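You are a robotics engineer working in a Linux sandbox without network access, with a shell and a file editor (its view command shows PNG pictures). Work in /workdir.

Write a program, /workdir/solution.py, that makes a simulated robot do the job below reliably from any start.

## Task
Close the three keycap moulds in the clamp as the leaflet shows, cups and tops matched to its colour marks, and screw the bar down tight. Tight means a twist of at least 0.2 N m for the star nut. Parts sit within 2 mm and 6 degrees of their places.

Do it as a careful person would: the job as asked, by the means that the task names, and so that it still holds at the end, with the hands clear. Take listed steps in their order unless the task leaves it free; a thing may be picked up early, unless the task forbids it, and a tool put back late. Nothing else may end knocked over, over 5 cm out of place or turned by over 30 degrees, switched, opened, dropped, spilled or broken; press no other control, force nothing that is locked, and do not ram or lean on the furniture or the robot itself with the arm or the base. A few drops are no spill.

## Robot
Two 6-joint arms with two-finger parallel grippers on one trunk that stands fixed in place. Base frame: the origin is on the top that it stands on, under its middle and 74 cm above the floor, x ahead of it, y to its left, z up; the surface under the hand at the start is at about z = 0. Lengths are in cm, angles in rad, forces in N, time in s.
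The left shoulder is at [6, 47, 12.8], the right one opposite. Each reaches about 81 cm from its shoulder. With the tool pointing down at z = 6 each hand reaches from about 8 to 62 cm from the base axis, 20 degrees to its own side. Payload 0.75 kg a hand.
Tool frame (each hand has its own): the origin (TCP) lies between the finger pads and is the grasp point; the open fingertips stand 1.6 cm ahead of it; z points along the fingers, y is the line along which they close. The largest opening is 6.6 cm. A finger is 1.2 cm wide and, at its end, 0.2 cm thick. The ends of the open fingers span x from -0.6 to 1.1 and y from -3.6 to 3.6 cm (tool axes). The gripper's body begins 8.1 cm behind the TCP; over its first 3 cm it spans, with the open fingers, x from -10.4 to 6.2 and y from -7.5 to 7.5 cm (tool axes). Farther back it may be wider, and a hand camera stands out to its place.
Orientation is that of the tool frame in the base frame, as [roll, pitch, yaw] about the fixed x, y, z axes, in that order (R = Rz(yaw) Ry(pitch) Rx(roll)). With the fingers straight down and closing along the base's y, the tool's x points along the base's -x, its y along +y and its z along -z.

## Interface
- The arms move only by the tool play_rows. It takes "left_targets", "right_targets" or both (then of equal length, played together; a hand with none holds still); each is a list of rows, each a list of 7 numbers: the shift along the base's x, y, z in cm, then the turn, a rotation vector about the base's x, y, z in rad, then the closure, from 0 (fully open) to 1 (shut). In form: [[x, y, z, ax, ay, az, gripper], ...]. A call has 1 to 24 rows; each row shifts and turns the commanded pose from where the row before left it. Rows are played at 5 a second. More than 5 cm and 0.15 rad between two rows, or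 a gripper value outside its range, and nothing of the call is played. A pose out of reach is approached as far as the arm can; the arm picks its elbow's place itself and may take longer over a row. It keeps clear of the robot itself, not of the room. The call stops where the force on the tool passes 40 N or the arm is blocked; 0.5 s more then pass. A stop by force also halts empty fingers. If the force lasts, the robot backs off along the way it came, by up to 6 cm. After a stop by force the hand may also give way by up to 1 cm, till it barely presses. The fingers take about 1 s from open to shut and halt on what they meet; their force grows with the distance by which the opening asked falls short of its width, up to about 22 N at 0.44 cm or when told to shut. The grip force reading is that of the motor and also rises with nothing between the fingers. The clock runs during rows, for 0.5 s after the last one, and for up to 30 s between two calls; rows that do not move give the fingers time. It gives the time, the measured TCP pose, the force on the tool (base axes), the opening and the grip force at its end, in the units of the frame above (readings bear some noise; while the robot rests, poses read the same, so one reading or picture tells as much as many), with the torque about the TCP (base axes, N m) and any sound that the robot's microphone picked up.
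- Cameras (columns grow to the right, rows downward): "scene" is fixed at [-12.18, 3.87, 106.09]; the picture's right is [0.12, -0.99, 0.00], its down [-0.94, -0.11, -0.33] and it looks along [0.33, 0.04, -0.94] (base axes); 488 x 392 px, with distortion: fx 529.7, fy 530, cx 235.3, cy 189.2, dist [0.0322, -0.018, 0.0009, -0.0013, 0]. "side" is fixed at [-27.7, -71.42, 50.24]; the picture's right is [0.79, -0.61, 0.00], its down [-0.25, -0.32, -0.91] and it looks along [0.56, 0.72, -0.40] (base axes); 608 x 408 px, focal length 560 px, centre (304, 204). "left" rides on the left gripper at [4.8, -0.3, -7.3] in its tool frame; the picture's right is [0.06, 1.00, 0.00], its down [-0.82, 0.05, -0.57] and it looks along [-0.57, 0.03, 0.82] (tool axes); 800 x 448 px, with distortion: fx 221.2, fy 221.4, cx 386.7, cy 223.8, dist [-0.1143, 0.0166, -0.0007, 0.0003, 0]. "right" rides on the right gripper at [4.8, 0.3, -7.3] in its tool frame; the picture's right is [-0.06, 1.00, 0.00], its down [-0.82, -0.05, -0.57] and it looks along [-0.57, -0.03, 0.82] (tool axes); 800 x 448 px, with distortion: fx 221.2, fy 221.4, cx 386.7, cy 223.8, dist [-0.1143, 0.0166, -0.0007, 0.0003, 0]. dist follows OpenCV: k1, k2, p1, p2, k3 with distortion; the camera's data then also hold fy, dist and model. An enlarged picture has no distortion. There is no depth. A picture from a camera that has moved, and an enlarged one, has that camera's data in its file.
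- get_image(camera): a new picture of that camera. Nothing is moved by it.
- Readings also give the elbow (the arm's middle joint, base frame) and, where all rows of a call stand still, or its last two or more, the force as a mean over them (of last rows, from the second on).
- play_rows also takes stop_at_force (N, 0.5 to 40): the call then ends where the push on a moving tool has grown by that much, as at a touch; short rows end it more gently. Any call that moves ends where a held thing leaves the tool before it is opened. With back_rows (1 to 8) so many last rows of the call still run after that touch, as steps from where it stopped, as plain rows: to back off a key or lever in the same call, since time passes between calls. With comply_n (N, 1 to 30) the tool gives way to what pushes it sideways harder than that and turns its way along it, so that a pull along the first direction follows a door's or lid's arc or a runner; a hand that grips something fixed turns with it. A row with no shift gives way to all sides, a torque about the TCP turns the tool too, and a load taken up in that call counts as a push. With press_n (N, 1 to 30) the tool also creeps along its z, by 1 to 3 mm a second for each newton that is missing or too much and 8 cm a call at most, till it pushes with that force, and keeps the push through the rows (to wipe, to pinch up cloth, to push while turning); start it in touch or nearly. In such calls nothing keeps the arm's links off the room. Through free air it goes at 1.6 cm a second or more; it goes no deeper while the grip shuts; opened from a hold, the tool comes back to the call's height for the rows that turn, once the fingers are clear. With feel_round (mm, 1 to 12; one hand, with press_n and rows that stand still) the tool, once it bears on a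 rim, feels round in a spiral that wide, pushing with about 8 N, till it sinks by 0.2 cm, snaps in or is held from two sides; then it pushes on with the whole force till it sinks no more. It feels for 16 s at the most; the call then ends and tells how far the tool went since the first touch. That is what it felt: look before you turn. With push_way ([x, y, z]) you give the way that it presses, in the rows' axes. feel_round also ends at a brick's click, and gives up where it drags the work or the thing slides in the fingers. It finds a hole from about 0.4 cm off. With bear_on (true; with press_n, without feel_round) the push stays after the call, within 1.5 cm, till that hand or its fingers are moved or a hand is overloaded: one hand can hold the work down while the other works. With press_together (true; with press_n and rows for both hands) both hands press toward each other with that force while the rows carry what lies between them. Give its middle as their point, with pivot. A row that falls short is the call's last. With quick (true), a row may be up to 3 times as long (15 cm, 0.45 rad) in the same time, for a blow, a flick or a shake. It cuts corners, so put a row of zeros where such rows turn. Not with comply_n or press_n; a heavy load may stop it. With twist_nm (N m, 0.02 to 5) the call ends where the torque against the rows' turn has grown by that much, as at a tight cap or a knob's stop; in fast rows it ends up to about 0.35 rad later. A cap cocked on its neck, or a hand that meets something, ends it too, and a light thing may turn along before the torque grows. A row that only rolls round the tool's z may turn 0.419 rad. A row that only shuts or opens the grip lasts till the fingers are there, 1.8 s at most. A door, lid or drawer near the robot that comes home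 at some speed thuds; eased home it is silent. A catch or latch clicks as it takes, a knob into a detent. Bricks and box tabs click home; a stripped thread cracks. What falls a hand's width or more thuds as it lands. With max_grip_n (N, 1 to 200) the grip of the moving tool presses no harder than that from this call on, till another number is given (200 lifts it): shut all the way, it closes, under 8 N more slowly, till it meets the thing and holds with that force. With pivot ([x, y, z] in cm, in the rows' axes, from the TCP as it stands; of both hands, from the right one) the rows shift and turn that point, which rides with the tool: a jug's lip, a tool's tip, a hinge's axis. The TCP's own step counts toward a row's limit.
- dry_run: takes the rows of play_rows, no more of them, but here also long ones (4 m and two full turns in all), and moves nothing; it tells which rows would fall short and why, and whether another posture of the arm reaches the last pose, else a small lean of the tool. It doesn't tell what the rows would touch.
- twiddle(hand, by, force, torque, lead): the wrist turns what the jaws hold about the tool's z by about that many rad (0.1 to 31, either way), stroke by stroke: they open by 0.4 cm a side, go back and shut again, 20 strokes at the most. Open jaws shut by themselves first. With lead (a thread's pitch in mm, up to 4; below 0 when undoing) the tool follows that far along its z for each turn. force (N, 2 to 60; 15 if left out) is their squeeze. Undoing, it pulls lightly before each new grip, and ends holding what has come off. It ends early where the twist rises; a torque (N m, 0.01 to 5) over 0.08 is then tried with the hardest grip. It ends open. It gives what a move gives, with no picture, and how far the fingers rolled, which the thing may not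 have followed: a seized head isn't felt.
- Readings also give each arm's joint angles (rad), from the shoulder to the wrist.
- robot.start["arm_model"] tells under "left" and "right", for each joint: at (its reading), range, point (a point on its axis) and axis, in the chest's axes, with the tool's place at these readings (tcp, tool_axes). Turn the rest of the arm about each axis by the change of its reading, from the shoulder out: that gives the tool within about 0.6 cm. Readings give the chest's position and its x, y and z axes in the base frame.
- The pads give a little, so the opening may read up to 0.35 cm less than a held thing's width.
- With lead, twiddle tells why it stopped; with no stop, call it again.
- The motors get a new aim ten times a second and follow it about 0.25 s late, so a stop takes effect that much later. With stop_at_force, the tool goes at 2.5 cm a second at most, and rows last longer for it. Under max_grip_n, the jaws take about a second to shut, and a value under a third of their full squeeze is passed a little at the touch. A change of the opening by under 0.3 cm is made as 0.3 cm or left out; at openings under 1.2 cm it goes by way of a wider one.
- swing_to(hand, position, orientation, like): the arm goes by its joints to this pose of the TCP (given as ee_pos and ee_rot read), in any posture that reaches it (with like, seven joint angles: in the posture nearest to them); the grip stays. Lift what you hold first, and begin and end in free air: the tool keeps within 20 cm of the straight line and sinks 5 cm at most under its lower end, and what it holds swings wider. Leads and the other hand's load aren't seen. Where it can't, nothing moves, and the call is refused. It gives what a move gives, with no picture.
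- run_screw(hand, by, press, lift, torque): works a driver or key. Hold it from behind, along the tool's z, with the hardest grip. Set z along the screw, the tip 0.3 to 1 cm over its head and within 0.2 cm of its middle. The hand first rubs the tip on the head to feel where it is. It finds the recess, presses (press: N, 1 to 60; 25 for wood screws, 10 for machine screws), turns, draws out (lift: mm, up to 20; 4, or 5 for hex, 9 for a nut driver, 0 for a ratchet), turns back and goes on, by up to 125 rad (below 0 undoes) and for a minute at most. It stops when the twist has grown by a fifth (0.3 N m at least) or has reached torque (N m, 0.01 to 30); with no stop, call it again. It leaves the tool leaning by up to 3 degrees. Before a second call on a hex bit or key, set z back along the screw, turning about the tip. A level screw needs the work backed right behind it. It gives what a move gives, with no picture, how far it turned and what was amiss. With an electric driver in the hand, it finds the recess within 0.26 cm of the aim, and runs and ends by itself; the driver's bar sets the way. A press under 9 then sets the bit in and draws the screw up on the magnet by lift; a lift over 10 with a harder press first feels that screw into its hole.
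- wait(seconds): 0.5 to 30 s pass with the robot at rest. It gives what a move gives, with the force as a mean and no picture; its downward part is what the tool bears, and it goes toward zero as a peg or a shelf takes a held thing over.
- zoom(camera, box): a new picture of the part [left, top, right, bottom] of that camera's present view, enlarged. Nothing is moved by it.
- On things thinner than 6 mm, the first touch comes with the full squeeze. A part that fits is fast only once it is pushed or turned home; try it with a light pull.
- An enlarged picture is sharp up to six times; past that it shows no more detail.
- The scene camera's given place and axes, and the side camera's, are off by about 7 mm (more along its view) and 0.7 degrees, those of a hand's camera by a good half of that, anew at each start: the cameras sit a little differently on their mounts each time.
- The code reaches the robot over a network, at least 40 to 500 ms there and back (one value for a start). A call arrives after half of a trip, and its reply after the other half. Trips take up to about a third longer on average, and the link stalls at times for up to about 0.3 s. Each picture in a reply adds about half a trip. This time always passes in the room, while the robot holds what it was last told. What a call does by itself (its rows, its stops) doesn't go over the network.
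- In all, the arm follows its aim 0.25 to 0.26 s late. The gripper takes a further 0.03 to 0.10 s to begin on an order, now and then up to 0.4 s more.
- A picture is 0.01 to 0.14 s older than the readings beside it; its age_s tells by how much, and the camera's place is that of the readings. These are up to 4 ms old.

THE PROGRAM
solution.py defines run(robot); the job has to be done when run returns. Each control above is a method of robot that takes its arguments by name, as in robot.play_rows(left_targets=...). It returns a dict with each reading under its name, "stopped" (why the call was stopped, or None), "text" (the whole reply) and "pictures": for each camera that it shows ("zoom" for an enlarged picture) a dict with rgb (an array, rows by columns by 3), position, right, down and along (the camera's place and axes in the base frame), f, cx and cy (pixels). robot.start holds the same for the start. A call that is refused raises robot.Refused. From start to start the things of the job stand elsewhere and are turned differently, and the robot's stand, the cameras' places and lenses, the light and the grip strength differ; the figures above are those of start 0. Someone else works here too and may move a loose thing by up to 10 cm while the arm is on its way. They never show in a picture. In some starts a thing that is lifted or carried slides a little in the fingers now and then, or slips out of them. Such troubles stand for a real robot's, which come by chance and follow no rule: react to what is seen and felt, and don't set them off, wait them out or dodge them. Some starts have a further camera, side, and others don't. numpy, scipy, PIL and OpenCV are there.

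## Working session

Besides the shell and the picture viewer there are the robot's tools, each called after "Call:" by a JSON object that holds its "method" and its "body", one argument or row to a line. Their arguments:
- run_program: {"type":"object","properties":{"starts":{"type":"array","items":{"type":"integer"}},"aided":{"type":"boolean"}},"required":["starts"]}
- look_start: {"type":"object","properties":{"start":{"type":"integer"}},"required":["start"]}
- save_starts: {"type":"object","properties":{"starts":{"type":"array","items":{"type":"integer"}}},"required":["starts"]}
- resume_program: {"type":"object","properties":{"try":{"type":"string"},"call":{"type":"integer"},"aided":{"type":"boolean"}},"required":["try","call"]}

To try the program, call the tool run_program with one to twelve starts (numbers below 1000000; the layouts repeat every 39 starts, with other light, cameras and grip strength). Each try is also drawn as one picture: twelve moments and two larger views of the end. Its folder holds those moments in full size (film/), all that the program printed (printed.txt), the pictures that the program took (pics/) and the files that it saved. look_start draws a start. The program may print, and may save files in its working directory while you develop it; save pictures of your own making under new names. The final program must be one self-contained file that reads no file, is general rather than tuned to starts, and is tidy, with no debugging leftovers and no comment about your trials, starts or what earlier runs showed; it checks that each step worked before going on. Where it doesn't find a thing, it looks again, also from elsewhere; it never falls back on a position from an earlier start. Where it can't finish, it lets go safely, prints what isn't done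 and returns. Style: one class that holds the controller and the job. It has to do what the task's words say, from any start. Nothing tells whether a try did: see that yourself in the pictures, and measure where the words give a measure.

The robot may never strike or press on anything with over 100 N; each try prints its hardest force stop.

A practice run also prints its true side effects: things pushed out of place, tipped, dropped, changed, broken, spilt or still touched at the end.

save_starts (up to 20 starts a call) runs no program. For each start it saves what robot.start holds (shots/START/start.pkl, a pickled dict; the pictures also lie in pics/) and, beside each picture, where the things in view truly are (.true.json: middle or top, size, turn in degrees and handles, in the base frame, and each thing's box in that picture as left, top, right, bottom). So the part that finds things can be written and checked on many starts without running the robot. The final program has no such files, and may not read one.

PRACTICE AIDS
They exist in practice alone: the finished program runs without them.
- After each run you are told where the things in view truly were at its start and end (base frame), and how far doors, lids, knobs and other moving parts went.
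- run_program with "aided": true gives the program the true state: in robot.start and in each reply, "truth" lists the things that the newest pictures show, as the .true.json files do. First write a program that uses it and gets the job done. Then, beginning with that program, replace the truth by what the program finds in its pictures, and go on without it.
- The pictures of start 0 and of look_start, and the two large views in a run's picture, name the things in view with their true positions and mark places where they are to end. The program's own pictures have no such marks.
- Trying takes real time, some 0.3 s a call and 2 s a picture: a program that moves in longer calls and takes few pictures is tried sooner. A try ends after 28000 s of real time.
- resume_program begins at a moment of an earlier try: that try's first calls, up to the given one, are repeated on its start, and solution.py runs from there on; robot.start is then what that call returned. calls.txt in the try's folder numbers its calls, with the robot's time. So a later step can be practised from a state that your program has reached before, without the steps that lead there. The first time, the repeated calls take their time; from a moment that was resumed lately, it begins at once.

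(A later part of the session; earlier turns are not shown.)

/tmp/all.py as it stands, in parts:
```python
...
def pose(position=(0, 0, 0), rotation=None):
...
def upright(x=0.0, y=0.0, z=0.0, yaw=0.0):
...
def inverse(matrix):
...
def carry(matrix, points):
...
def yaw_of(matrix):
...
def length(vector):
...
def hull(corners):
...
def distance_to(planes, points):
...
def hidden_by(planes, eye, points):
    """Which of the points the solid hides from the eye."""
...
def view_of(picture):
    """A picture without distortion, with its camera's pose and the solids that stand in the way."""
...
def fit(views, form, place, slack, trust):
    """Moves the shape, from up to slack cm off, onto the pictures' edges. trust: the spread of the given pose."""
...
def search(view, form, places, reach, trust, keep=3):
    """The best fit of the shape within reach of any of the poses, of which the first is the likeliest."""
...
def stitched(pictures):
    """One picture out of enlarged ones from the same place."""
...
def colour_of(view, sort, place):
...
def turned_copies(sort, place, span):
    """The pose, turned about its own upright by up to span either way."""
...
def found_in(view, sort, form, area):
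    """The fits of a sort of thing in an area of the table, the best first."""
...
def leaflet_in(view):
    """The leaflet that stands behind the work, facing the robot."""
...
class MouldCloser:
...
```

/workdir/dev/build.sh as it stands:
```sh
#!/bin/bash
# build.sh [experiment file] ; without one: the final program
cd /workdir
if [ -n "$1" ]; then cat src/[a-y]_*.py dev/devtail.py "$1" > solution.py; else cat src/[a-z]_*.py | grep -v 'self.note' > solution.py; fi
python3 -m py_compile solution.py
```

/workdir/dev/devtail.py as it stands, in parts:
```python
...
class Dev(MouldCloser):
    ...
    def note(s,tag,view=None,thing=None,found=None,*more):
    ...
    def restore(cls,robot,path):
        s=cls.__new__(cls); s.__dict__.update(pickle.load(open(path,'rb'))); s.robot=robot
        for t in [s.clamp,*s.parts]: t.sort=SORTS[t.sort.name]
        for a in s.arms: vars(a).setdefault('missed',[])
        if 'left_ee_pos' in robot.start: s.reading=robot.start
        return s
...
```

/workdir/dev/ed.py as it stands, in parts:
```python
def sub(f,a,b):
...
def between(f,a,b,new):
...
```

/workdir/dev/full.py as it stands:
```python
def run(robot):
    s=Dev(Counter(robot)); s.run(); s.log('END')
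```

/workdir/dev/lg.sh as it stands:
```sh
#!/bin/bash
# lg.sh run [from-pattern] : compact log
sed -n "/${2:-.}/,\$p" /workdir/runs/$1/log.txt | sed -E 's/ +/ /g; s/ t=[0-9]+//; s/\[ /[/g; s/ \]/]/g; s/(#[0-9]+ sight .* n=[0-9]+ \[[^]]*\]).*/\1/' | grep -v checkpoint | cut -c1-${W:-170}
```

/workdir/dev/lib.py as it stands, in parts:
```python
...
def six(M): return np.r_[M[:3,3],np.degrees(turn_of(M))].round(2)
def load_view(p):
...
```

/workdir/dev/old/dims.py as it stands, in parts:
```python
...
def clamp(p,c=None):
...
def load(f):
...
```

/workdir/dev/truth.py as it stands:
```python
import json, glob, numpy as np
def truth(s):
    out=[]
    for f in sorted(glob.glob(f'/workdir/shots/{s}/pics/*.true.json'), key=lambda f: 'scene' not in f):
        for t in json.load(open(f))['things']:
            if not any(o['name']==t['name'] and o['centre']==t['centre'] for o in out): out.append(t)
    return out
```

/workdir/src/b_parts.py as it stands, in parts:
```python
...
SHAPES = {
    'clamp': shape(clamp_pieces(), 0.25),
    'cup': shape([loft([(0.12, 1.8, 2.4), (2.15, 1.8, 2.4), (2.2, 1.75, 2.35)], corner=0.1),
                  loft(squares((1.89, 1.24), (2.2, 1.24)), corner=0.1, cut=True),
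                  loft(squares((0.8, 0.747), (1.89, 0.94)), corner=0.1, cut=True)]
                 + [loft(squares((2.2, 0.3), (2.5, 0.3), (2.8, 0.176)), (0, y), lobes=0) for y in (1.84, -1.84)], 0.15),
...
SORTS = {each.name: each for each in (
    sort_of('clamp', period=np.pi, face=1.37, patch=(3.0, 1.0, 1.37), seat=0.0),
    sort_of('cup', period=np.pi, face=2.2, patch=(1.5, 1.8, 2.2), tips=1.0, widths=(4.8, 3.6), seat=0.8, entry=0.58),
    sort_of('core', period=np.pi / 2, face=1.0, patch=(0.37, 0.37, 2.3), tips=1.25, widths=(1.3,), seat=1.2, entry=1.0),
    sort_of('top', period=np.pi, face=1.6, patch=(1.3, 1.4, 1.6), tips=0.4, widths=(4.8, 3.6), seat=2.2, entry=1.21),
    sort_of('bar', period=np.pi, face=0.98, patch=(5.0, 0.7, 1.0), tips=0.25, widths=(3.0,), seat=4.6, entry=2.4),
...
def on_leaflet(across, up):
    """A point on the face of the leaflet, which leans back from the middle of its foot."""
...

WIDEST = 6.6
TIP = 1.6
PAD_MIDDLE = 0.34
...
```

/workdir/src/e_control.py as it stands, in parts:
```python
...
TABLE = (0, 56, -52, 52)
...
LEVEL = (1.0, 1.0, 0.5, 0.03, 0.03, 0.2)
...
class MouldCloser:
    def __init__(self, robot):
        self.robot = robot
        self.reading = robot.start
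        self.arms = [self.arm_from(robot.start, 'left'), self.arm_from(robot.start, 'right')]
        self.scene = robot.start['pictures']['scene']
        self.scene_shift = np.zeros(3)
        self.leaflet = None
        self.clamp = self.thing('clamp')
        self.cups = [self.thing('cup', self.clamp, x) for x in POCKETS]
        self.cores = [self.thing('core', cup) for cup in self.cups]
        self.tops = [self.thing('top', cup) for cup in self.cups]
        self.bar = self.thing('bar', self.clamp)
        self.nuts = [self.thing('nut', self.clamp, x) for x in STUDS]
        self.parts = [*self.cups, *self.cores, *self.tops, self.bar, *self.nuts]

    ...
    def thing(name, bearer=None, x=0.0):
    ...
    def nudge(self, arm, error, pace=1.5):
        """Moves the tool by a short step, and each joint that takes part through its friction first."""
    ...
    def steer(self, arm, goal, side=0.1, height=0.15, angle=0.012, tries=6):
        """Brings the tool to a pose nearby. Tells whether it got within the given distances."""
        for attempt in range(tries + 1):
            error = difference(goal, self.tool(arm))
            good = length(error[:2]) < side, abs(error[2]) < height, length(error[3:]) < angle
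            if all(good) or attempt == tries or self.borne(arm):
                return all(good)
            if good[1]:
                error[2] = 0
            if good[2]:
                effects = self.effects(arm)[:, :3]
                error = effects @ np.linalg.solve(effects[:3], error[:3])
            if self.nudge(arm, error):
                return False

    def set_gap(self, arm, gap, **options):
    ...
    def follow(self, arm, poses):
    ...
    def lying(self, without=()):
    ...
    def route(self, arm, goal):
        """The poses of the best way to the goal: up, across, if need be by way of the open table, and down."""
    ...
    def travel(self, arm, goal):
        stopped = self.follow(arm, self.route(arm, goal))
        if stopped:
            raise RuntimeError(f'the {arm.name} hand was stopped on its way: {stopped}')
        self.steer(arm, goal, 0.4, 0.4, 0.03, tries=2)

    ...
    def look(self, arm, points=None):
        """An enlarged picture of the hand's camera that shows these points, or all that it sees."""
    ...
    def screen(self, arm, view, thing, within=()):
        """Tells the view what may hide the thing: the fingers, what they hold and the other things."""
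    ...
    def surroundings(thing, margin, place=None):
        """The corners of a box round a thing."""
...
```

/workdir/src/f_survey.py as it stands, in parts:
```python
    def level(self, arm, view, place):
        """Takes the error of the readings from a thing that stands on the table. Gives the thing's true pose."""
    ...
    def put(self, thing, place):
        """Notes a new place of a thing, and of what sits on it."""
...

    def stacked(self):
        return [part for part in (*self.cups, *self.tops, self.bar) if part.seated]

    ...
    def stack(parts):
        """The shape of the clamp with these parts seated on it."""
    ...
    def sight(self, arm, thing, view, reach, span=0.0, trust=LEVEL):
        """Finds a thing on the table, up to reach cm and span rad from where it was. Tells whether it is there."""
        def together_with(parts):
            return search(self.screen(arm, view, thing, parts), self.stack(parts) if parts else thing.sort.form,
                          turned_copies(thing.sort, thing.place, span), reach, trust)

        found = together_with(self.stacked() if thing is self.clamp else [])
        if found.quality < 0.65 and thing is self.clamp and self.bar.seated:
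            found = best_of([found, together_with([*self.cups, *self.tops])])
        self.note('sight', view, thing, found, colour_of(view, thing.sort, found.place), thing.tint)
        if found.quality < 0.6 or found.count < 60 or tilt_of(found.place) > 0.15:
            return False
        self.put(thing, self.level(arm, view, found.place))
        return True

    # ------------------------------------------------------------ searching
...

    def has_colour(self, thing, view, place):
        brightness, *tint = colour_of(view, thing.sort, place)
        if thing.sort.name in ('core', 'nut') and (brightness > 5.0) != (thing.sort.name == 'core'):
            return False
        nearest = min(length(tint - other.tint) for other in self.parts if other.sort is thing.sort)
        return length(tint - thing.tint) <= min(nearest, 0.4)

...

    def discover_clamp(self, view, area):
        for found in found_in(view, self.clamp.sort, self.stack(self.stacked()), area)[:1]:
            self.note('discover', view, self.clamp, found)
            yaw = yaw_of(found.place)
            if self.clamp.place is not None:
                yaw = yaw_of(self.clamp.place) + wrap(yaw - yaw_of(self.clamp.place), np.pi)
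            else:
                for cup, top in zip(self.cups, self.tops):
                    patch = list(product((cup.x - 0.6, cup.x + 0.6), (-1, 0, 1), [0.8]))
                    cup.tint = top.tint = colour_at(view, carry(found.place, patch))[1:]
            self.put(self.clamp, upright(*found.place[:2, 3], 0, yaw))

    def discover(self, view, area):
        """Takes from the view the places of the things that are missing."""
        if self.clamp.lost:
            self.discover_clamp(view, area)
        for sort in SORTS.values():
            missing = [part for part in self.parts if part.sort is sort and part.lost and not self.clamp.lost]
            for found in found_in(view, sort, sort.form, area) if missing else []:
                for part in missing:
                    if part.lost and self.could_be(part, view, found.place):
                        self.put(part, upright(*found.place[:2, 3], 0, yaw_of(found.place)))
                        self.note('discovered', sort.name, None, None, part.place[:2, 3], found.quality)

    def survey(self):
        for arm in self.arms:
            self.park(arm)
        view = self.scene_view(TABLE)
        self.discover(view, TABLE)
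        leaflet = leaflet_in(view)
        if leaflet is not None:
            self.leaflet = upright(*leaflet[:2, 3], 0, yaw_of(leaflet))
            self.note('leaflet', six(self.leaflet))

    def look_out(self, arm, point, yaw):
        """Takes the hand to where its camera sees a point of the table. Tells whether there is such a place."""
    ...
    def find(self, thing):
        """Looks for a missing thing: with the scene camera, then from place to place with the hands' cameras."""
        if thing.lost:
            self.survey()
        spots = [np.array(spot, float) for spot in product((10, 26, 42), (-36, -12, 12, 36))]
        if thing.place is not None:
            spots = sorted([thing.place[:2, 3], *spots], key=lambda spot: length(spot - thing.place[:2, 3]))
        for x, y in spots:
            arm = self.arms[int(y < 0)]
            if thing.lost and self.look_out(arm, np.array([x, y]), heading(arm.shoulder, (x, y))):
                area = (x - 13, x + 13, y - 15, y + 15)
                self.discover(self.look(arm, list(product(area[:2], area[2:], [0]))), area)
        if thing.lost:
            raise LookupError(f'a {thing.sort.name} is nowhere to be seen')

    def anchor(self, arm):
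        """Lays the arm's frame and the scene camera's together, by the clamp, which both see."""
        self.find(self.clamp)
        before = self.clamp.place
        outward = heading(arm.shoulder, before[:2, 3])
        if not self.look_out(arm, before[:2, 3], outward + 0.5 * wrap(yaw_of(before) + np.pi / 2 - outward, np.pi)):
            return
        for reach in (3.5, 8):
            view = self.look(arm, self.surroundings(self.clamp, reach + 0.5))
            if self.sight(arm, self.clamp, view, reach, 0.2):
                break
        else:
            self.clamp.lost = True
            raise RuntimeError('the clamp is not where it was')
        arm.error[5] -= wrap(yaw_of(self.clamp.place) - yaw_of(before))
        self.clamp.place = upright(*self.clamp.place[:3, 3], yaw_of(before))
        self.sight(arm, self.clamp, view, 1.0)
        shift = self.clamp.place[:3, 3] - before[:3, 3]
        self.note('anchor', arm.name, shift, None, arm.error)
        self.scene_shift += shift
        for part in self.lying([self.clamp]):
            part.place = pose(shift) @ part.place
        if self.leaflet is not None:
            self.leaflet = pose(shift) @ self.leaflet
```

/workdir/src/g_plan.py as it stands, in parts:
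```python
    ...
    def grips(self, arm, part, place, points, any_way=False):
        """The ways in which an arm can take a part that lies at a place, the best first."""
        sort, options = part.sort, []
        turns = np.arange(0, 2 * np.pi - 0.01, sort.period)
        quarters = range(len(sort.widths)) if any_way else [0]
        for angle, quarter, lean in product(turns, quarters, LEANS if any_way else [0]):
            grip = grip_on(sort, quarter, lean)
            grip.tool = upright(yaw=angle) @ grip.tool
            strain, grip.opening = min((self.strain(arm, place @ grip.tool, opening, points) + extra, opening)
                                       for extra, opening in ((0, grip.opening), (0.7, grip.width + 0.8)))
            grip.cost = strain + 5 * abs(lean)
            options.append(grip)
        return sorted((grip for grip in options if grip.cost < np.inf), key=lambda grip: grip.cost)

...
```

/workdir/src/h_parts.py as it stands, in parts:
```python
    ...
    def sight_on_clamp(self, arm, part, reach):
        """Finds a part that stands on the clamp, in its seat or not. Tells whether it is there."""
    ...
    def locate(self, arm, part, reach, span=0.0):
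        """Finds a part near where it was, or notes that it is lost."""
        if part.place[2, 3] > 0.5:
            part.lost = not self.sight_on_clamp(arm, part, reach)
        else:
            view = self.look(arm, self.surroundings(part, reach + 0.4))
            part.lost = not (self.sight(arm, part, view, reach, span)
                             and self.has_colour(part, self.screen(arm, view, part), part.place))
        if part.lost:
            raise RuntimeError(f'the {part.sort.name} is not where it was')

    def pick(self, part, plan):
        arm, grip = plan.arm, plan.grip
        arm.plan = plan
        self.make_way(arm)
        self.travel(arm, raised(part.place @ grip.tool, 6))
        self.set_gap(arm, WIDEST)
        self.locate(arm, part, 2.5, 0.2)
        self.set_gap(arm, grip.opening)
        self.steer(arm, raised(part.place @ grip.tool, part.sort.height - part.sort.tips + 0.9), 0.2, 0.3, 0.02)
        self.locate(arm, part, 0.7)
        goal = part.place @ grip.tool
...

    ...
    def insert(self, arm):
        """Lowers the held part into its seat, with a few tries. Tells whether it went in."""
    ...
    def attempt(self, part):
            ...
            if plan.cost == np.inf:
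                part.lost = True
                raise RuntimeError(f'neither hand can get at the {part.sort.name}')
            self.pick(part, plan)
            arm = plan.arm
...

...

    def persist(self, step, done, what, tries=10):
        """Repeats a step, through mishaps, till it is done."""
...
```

```bash
cd /workdir; python3 dev/tile.py /tmp/t.jpg 2 700 runs/059_start99/ov/{119,125,126,127}*.jpg runs/059_start70/ov/{214,216}*.jpg
```

```text
(no output)
```

View /tmp/t.jpg

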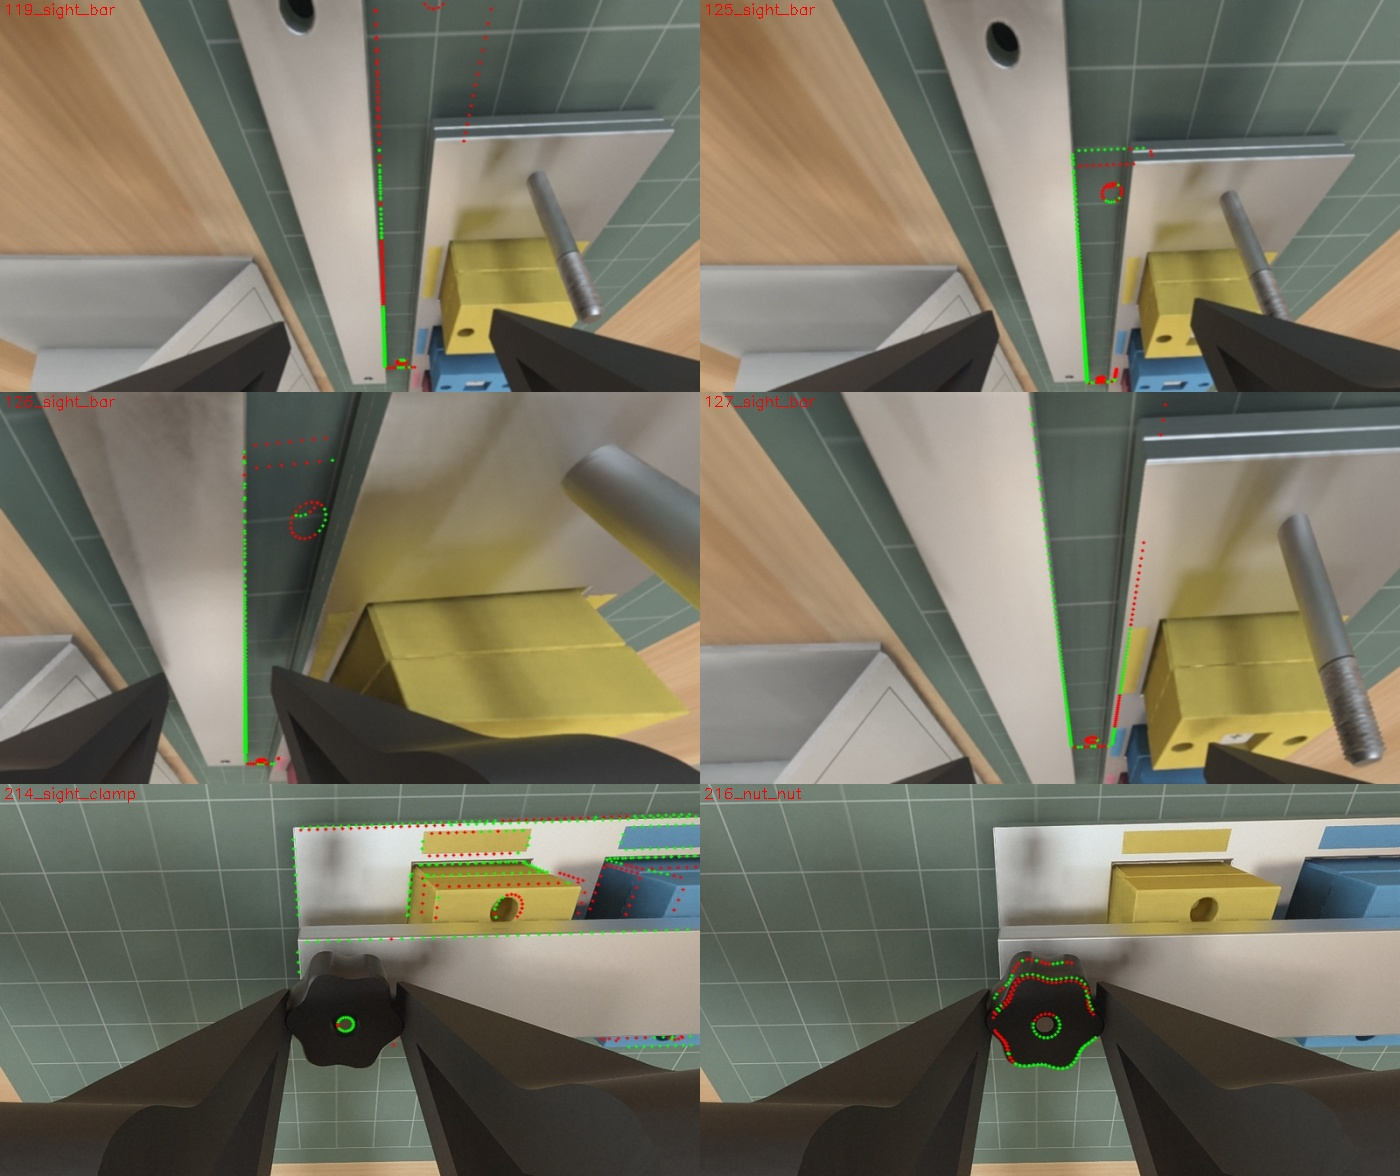

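```bash
cd /workdir; W=130 dev/lg.sh 059_start99 | grep -E "calibr|discover clamp|sight clamp|anchor|leaflet|discovered bar|PLAN" | awk '/sight clamp/{if(p++>0 && NR>14)next} !/sight clamp/{p=0} {print}' | head -36; grep -h "anchor" runs/059_*/log.txt | sed -E 's/ +/ /g' | cut -c1-110
```

```text
[4] calibrated 0.985542659451594
[8] calibrated 0.9769224092207532
[17] #1 discover clamp [27.56 3.68 -0.03 -0.34 -0.45 90.62] q=0.73 n=1299 [0.57 0.19 1.26 0.29 0.36 0.16]
[17] discovered bar [34.359 -0.001] 0.876252384105693
[17] leaflet [40.44 18.52 0. -0. -0. -92.2]
[20] #2 sight clamp [26.22 4.98 -0.27 1.09 -1.1 91.07] q=0.81 n=1155 [0.15 0.13 0.46 0.35 0.42 0.09]
[20] #3 sight clamp [26.21 4.54 -0.02 -0.05 -0.24 90.64] q=0.81 n=1151 [0.15 0.14 0.47 0.36 0.4 0.09]
[20] anchor left [-1.404 0.821 -0.] [0. 0. 0.247 -0.015 -0.022 -0.008]
[25] #4 sight clamp [25.48 4.1 -0.24 0.58 -1.02 88.64] q=0.74 n=977 [0.25 0.21 0.72 0.46 0.59 0.15]
[25] #5 sight clamp [25.22 3.83 0.02 0.26 -0.15 90.69] q=0.74 n=982 [0.25 0.21 0.73 0.46 0.62 0.15]
[25] anchor right [-0.912 -0.76 0.] [0. 0. 0.337 -0.005 0.022 0.035]
[25] PLAN cup 0.15288045525633726 ('left', 0, False)
[49] #10 sight clamp [26.76 4.65 -0.16 0.29 -0.25 91.02] q=0.87 n=243 [0.21 0.15 0.26 0.24 0.76 0.13]
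[53] #13 sight clamp [26.77 4.59 0.06 0.05 -0.01 91.11] q=0.83 n=232 [0.11 0.14 0.24 0.14 0.12 0.09]
[66] PLAN cup 0.288503680418081 ('left', 0, False)
[90] #21 sight clamp [26.72 4.58 -0.02 0.3 -0.12 90.77] q=0.89 n=260 [0.16 0.16 0.61 0.65 0.31 0.18]
[115] PLAN cup 0.344935372934762 ('left', 0, False)
[139] #32 sight clamp [26.76 4.66 -0.17 0.19 -0.74 90.92] q=0.79 n=243 [0.1 0.14 0.26 0.34 0.66 0.14]
[159] PLAN core 0.06437254192923465 ('left', 0, False)
[178] #43 sight clamp [26.77 4.53 0.05 -0.13 0.02 91.01] q=0.78 n=252 [0.2 0.13 0.3 0.16 0.15 0.16]
[197] PLAN core 0.0879015472489586 ('left', 0, False)
[219] #54 sight clamp [26.7 4.48 -0.06 -0.28 -0.51 90.84] q=0.72 n=254 [0.1 0.19 0.28 0.42 0.46 0.16]
[240] PLAN core 2.794518575199876 ('left', 0.35, True)
[272] PLAN core 0.06783799000140897 ('left', 0, False)
[294] #69 sight clamp [26.75 4.5 -0.07 -0.65 0.37 90.67] q=0.74 n=335 [0.16 0.14 0.43 0.39 0.32 0.17]
[314] PLAN top 0.09738998197108356 ('right', 0, False)
[334] #80 sight clamp [26.25 3.61 0.05 -0.49 -0.43 89.69] q=0.75 n=154 [0.24 0.19 0.45 0.34 0.7 0.17]
[369] PLAN top 1.2491137680051423 ('right', 0, False)
[392] #97 sight clamp [26.22 3.5 0.01 0.61 0.45 90.47] q=0.67 n=248 [0.14 0.19 0.28 0.43 0.41 0.17]
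[416] PLAN top 4.371188451994534 ('right', 0.5, True)
[448] PLAN top 0.11724796491426251 ('left', 0, False)
[472] #112 sight clamp [26.79 4.62 0.19 -0.88 -0.79 90.97] q=0.86 n=182 [0.24 0.17 0.46 0.4 0.44 0.16]
[497] PLAN bar 6.200430272443069 ('right', -0.5, True)
[515] discovered bar [32.063 0.052] 0.8293935450658657
[515] leaflet [37.76 18.52 0. -0. -0. -90.7]
[515] PLAN bar 6.072933809794464 ('right', -0.5, True)
[24 t=40] anchor left [-0.563 0.238 -0. ] [ 0. 0. 0.222 -0.017 -0.006 0.01 ]
[30 t=60] anchor right [-0.46 0.126 0. ] [ 0. 0. -0.107 -0.003 0.01 -0.011]
[23 t=28] anchor left [ 1.468 -0.148 0. ] [ 0. 0. 0.086 -0.034 -0.02 0.063]
[29 t=41] anchor right [ 0.551 -0.665 -0. ] [ 0. 0. -0.084 0.041 -0.029 0.013]
[21 t=30] anchor left [-1.946 -0.627 0.001] [ 0. 0. -0.356 0.072 0.044 -0.079]
[27 t=45] anchor right [ 1.508 -0.38 -0.001] [ 0. 0. -0.241 0.027 -0.002 -0.031]
[20 t=32] anchor left [-0.656 0.931 0. ] [ 0. 0. -0.128 0.039 0.006 -0.106]
[26 t=48] anchor right [ 0.087 0.556 -0. ] [ 0. 0. -0.034 -0.016 0.018 0.016]
[20 t=32] anchor left [-2.223 -0.363 0.004] [ 0. 0. -0.099 0.049 0.034 -0.015]
[26 t=45] anchor right [ 0.907 1.202 -0.005] [0. 0. 0.035 0.03 0.031 0.098]
[26 t=30] anchor left [-1.062 -0.107 0. ] [ 0. 0. -0.006 -0.043 0.034 0.059]
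[32 t=43] anchor right [ 0.064 0.703 -0. ] [ 0. 0. -0.455 -0.04 0.003 -0.008]
[23 t=37] anchor left [ 0.087 0.895 -0. ] [ 0. 0. 0.11 -0.018 -0.029 -0.069]
[28 t=50] anchor right [-0.187 -0.138 0. ] [ 0. 0. 0.445 0.083 0.004 -0.027]
[22 t=29] anchor left [ 1.155 -0.758 0. ] [ 0. 0. -0.065 -0.045 0.015 0.011]
[27 t=41] anchor right [-0.399 -0.335 -0. ] [ 0. 0. 0.026 -0.023 -0.027 -0.006]
[23 t=30] anchor left [1.041 1.707 0. ] [ 0. 0. 0.154 -0.07 -0.004 0.002]
[29 t=43] anchor right [ 0.196 -0.5 -0. ] [ 0. 0. 0.06 0.014 -0.038 0. ]
[25 t=38] anchor left [-0.213 -1.111 -0.001] [ 0. 0. -0.207 -0.021 -0.018 -0.049]
[31 t=54] anchor right [-0.235 0.045 0.001] [ 0. 0. 0.033 0.017 0.014 -0.006]
[27 t=28] anchor left [-1.103 0.066 0. ] [ 0. 0. 0.087 0.019 -0.024 -0.013]
[33 t=42] anchor right [-0.246 0.402 -0. ] [ 0. 0. 0.205 0.063 0.023 -0.046]
[20 t=33] anchor left [-1.404 0.821 -0. ] [ 0. 0. 0.247 -0.015 -0.022 -0.008]
[25 t=46] anchor right [-0.912 -0.76 0. ] [ 0. 0. 0.337 -0.005 0.022 0.035]
```

```bash
cd /workdir; python3 - <<'E'
import sys; sys.path.insert(0,'dev')
from ed import *
# layout tied to the clamp
sub('f_survey.py','''    def stacked(self):''','''    def shift_scene(self, shift):
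        """Shifts all that lies round the clamp, to keep it in the frame of the hand that last saw the clamp."""
        self.scene_shift += shift
        for part in self.lying([self.clamp, *(part for part in self.parts if part.seated)]):
            part.place = pose(shift) @ part.place
        if self.leaflet is not None:
            self.leaflet = pose(shift) @ self.leaflet

    def stacked(self):''')
sub('f_survey.py','''        self.put(thing, self.level(arm, view, found.place))
        return True
''','''        place = self.level(arm, view, found.place)
        if thing is self.clamp and not all(part.seated for part in self.parts):
            self.shift_scene((place - thing.place)[:3, 3] * [1, 1, 0])
        self.put(thing, place)
        return True
''')
between('f_survey.py',"        shift = self.clamp.place[:3, 3] - before[:3, 3]\n",None,"        self.note('anchor', arm.name, self.scene_shift, None, arm.error)\n")
sub('f_survey.py','''        def together_with(parts):
            return search(self.screen(arm, view, thing, parts), self.stack(parts) if parts else thing.sort.form,
                          turned_copies(thing.sort, thing.place, span), reach, trust)
''','''        sideways = (0, 1, -1, 2, -2) if thing is self.bar and reach > 1 else [0]
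        places = [place @ upright(y=y) for y in sideways for place in turned_copies(thing.sort, thing.place, span)]

        def together_with(parts):
            form = self.stack(parts) if parts else thing.sort.form
            return search(self.screen(arm, view, thing, parts), form, places, reach, trust)
''')
# colours and false finds
between('f_survey.py',"    def has_colour(","    def discover_clamp",'''    def has_tint(self, part, view, place):
        tint = colour_of(view, part.sort, place)[1:]
        nearest = min(length(tint - other.tint) for other in self.parts if other.sort is part.sort)
        return length(tint - part.tint) <= min(nearest, 0.4)

    def could_be(self, part, view, place, doubts):
        """Whether what was found looks like the part and stands free, where it was missed so many times at most."""
        name, brightness = part.sort.name, colour_of(view, part.sort, place)[0]
        if sum(length(place[:3, 3] - self.scene_shift - spot) < 2.5 for spot in self.blanks[name]) > doubts:
            return False
        for other in self.lying([part]):
            centre = carry(inverse(other.place), place[:3, 3])
            if distance_to(other.sort.form.solids[0], np.array([[*centre[:2], 0.4]]))[0] < 0.8:
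                return False
        if self.leaflet is not None and hidden_by(LEAFLET_BODY @ inverse(self.leaflet), view.camera[:3, 3], place[None, :3, 3]):
            return False
        if name == 'top' and fit([view], SHAPES['cup'], place, 0.5, LEVEL).quality > 0.72:
            return False
        if name == 'core' and brightness < 4.8 or name == 'nut' and brightness > 5.0:
            return False
        return self.has_tint(part, view, place)

    def lose(self, part, why):
        """Notes that a part is not to be had where it was thought to be, and breaks off the step."""
        self.blanks[part.sort.name].append(part.place[:3, 3] - self.scene_shift)
        part.lost = True
        raise RuntimeError(why)

''')
sub('f_survey.py','def discover(self, view, area):','def discover(self, view, area, doubts):')
sub('f_survey.py','self.could_be(part, view, found.place):','self.could_be(part, view, found.place, doubts):')
sub('f_survey.py','''        self.discover(view, TABLE)
        leaflet = leaflet_in(view)
        if leaflet is not None:
            self.leaflet = upright(*leaflet[:2, 3], 0, yaw_of(leaflet))
            self.note('leaflet', six(self.leaflet))
''','''        leaflet = leaflet_in(view)
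        if leaflet is not None:
            self.leaflet = upright(*leaflet[:2, 3], 0, yaw_of(leaflet))
            self.note('leaflet', six(self.leaflet))
        self.discover(view, TABLE, 0)
''')
sub('f_survey.py',"area[2:], [0]))), area)\n        if thing.lost:\n            raise LookupError(","area[2:], [0]))), area, 1)\n        if thing.lost:\n            self.blanks[thing.sort.name].clear()\n            self.survey()\n        if thing.lost:\n            raise LookupError(")
sub('e_control.py',"        self.leaflet = None\n","        self.leaflet = None\n        self.blanks = {name: [] for name in SORTS}\n")
sub('b_parts.py',"\nWIDEST = 6.6","LEAFLET_BODY = hull([point for x in (-21, 21) for point in (on_leaflet(x, 1), on_leaflet(x, 30), (x, 15, 1))])\n\nWIDEST = 6.6")
between('h_parts.py',"        if part.place[2, 3] > 0.5:\n            part.lost","    def pick(",'''        if part.place[2, 3] > 0.5:
            seen = self.sight_on_clamp(arm, part, reach)
        else:
            view, before = self.look(arm, self.surroundings(part, reach + 0.4)), part.place
            seen = self.sight(arm, part, view, reach, span)
            if seen and not self.has_tint(part, self.screen(arm, view, part), part.place):
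                seen, part.place = False, before
        if not seen:
            self.lose(part, f'the {part.sort.name} is not where it was')

''')
sub('h_parts.py','''                part.lost = True
                raise RuntimeError(f'neither hand can get at the {part.sort.name}')
''','''                self.lose(part, f'neither hand can get at the {part.sort.name}')
''')
# stops
sub('e_control.py','''            if self.nudge(arm, error):
                return False
''','''            self.unhindered(arm, self.nudge(arm, error))

    @staticmethod
    def unhindered(arm, stopped):
        if stopped:
            raise RuntimeError(f'the {arm.name} hand was stopped on its way: {stopped}')
''')
sub('e_control.py','''        stopped = self.follow(arm, self.route(arm, goal))
        if stopped:
            raise RuntimeError(f'the {arm.name} hand was stopped on its way: {stopped}')
''','''        self.unhindered(arm, self.follow(arm, self.route(arm, goal)))
''')
sub('g_plan.py',"grip.cost = strain + 5 * abs(lean)","grip.cost = strain + (15 if part is self.bar and lean < 0 else 5) * abs(lean)")
sub('h_parts.py',"what, tries=10):","what, tries=15):")
E
cat > dev/t_bar99.py <<'E'
from lib import *
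import time
for p in sorted(_g.glob('/workdir/runs/059_start99/ov/*sight_bar.pkl')) if (_g:=__import__('glob')) else []:
    v=load_view(p); t=time.time(); out=[]
    for dx in (0,1.0,2.0,3.0):
        pl=upright(x=dx)@v.place
        places=[q@upright(y=y) for y in (0,1,-1,2,-2) for q in turned_copies(SORTS['bar'],pl,0.2)]
        f=search(v,SHAPES['bar'],places,2.5,LEVEL); out.append('%s q=%.2f b=%.1f'%(six(f.place)[[0,1,5]],f.quality,colour_of(v,SORTS['bar'],f.place)[0]))
    print(p[-18:-14],*out,'%.1fs'%((time.time()-t)/4),sep=' | ')
E
cd dev; python3 t_bar99.py; ls
```

```text
/119 | [34.02  0.28 88.14] q=0.86 b=5.3 | [34.02  0.42 88.15] q=0.85 b=5.3 | [34.03  0.52 88.15] q=0.83 b=5.3 | [33.91  0.44 87.07] q=0.49 b=5.3 | 0.9s
/120 | [34.05  0.44 88.14] q=0.84 b=5.3 | [34.05  0.44 88.14] q=0.84 b=5.3 | [34.05  0.52 88.15] q=0.83 b=5.3 | [33.91  0.72 86.43] q=0.38 b=5.3 | 0.9s
/121 | [34.04  0.47 88.11] q=0.81 b=5.3 | [34.05  0.58 88.12] q=0.78 b=5.3 | [34.04  0.52 88.12] q=0.81 b=5.3 | [34.02  0.59 87.5 ] q=0.65 b=5.3 | 0.9s
/122 | [34.03  0.21 88.16] q=0.86 b=5.3 | [34.04  0.25 88.16] q=0.86 b=5.3 | [34.04  0.45 88.16] q=0.84 b=5.3 | [33.92  0.52 87.26] q=0.44 b=5.3 | 0.8s
/123 | [34.03  0.27 88.12] q=0.86 b=5.3 | [34.02  0.07 88.13] q=0.88 b=5.3 | [34.04  0.5  88.13] q=0.83 b=5.3 | [33.9   0.57 86.58] q=0.40 b=5.3 | 0.8s
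/124 | [33.99  0.44 88.14] q=0.84 b=5.3 | [33.99  0.44 88.14] q=0.84 b=5.3 | [33.99  0.5  88.14] q=0.83 b=5.3 | [33.86  0.67 86.52] q=0.36 b=5.3 | 0.9s
/128 | [29.51  1.99 89.7 ] q=0.39 b=4.9 | [32.76 -0.7  87.75] q=0.71 b=4.7 | [32.81  3.39 87.82] q=0.74 b=4.6 | [32.81  3.39 87.82] q=0.74 b=4.6 | 0.9s
__pycache__
an1.pkl
base0.py
build.sh
devtail.py
draw.py
ed.py
full.py
kin.py
lg.sh
lib.py
mt.pkl
old
p_id.py
p_id2.py
s_sight.py
stats.py
t.png
t1.py
t2.png
t_anchor.py
t_bar99.py
t_clamp.py
t_fail.py
t_mount.py
t_plan.py
t_spot.py
tile.py
truth.py
x1.py
x10.py
x11.py
x12.py
x13.py
x14.py
x15.py
x16.py
x17.py
x18.py
x19.py
x2.py
x20.py
x21.py
x22.py
x23.py
x24.py
x25.py
x26.py
x27.py
x28.py
x29.py
x3.py
x30.py
x31.py
x4.py
x5.py
x6.py
x7.py
x8.py
x9.py
```

```bash
cd /workdir; sed -i "s/for a in s.arms: vars(a).setdefault('missed',\[\])/vars(s).setdefault('blanks',{n:[] for n in SORTS})/" dev/devtail.py; dev/build.sh dev/full.py; cat > dev/t_disc.py <<'E'
from t_plan import *
import glob
# offline discovery on the first survey of earlier runs
for r in sys.argv[1:]:
    s=int(r.split('start')[1])%39
    st=pickle.load(open(f'/workdir/shots/{s}/start.pkl','rb')); c=MouldCloser(types.SimpleNamespace(start=st))
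    pics=[]
    for p in sorted(glob.glob(f'/workdir/runs/{r}/pics/*.png')):
        j=json.load(open(p[:-4]+'.json'))
        if 'zoom' in p and j['position'][2]>80: j['rgb']=cv2.imread(p)[...,::-1]; pics.append(j)
        elif pics: break
    v=view_of(stitched(pics)); c.park=lambda a:None; c.scene_view=lambda a:v
    c.survey(); print(r,[None if p.lost else p.place[:2,3].round(1).tolist() for p in c.cores],[(f.place[:2,3].round().tolist(),round(float(f.quality),2),round(float(colour_of(v,SORTS['core'],f.place)[0]),1)) for f in found_in(v,SORTS['core'],SHAPES['core'],TABLE)],[p.sort.name for p in c.parts if p.lost])
E
cd dev; python3 t_disc.py 059_start68 059_start65 059_start74
```

```text
059_start68 [[18.5, -6.6], [38.5, -27.4], [43.9, -26.2]] [([54.0, 19.0], 0.79, 5.2), ([19.0, -7.0], 0.78, 5.6), ([38.0, -27.0], 0.76, 5.5), ([44.0, -26.0], 0.76, 5.5), ([21.0, 40.0], 0.74, 5.4)] []
059_start65 [[5.3, 13.5], [24.7, 34.9], None] [([5.0, 13.0], 0.79, 5.4), ([25.0, 35.0], 0.77, 5.4)] ['core']
059_start74 [[30.1, -11.2], [38.3, -12.2], [13.6, 15.3]] [([30.0, -11.0], 0.79, 5.4), ([38.0, -12.0], 0.77, 5.4), ([14.0, 15.0], 0.76, 5.4)] []
```

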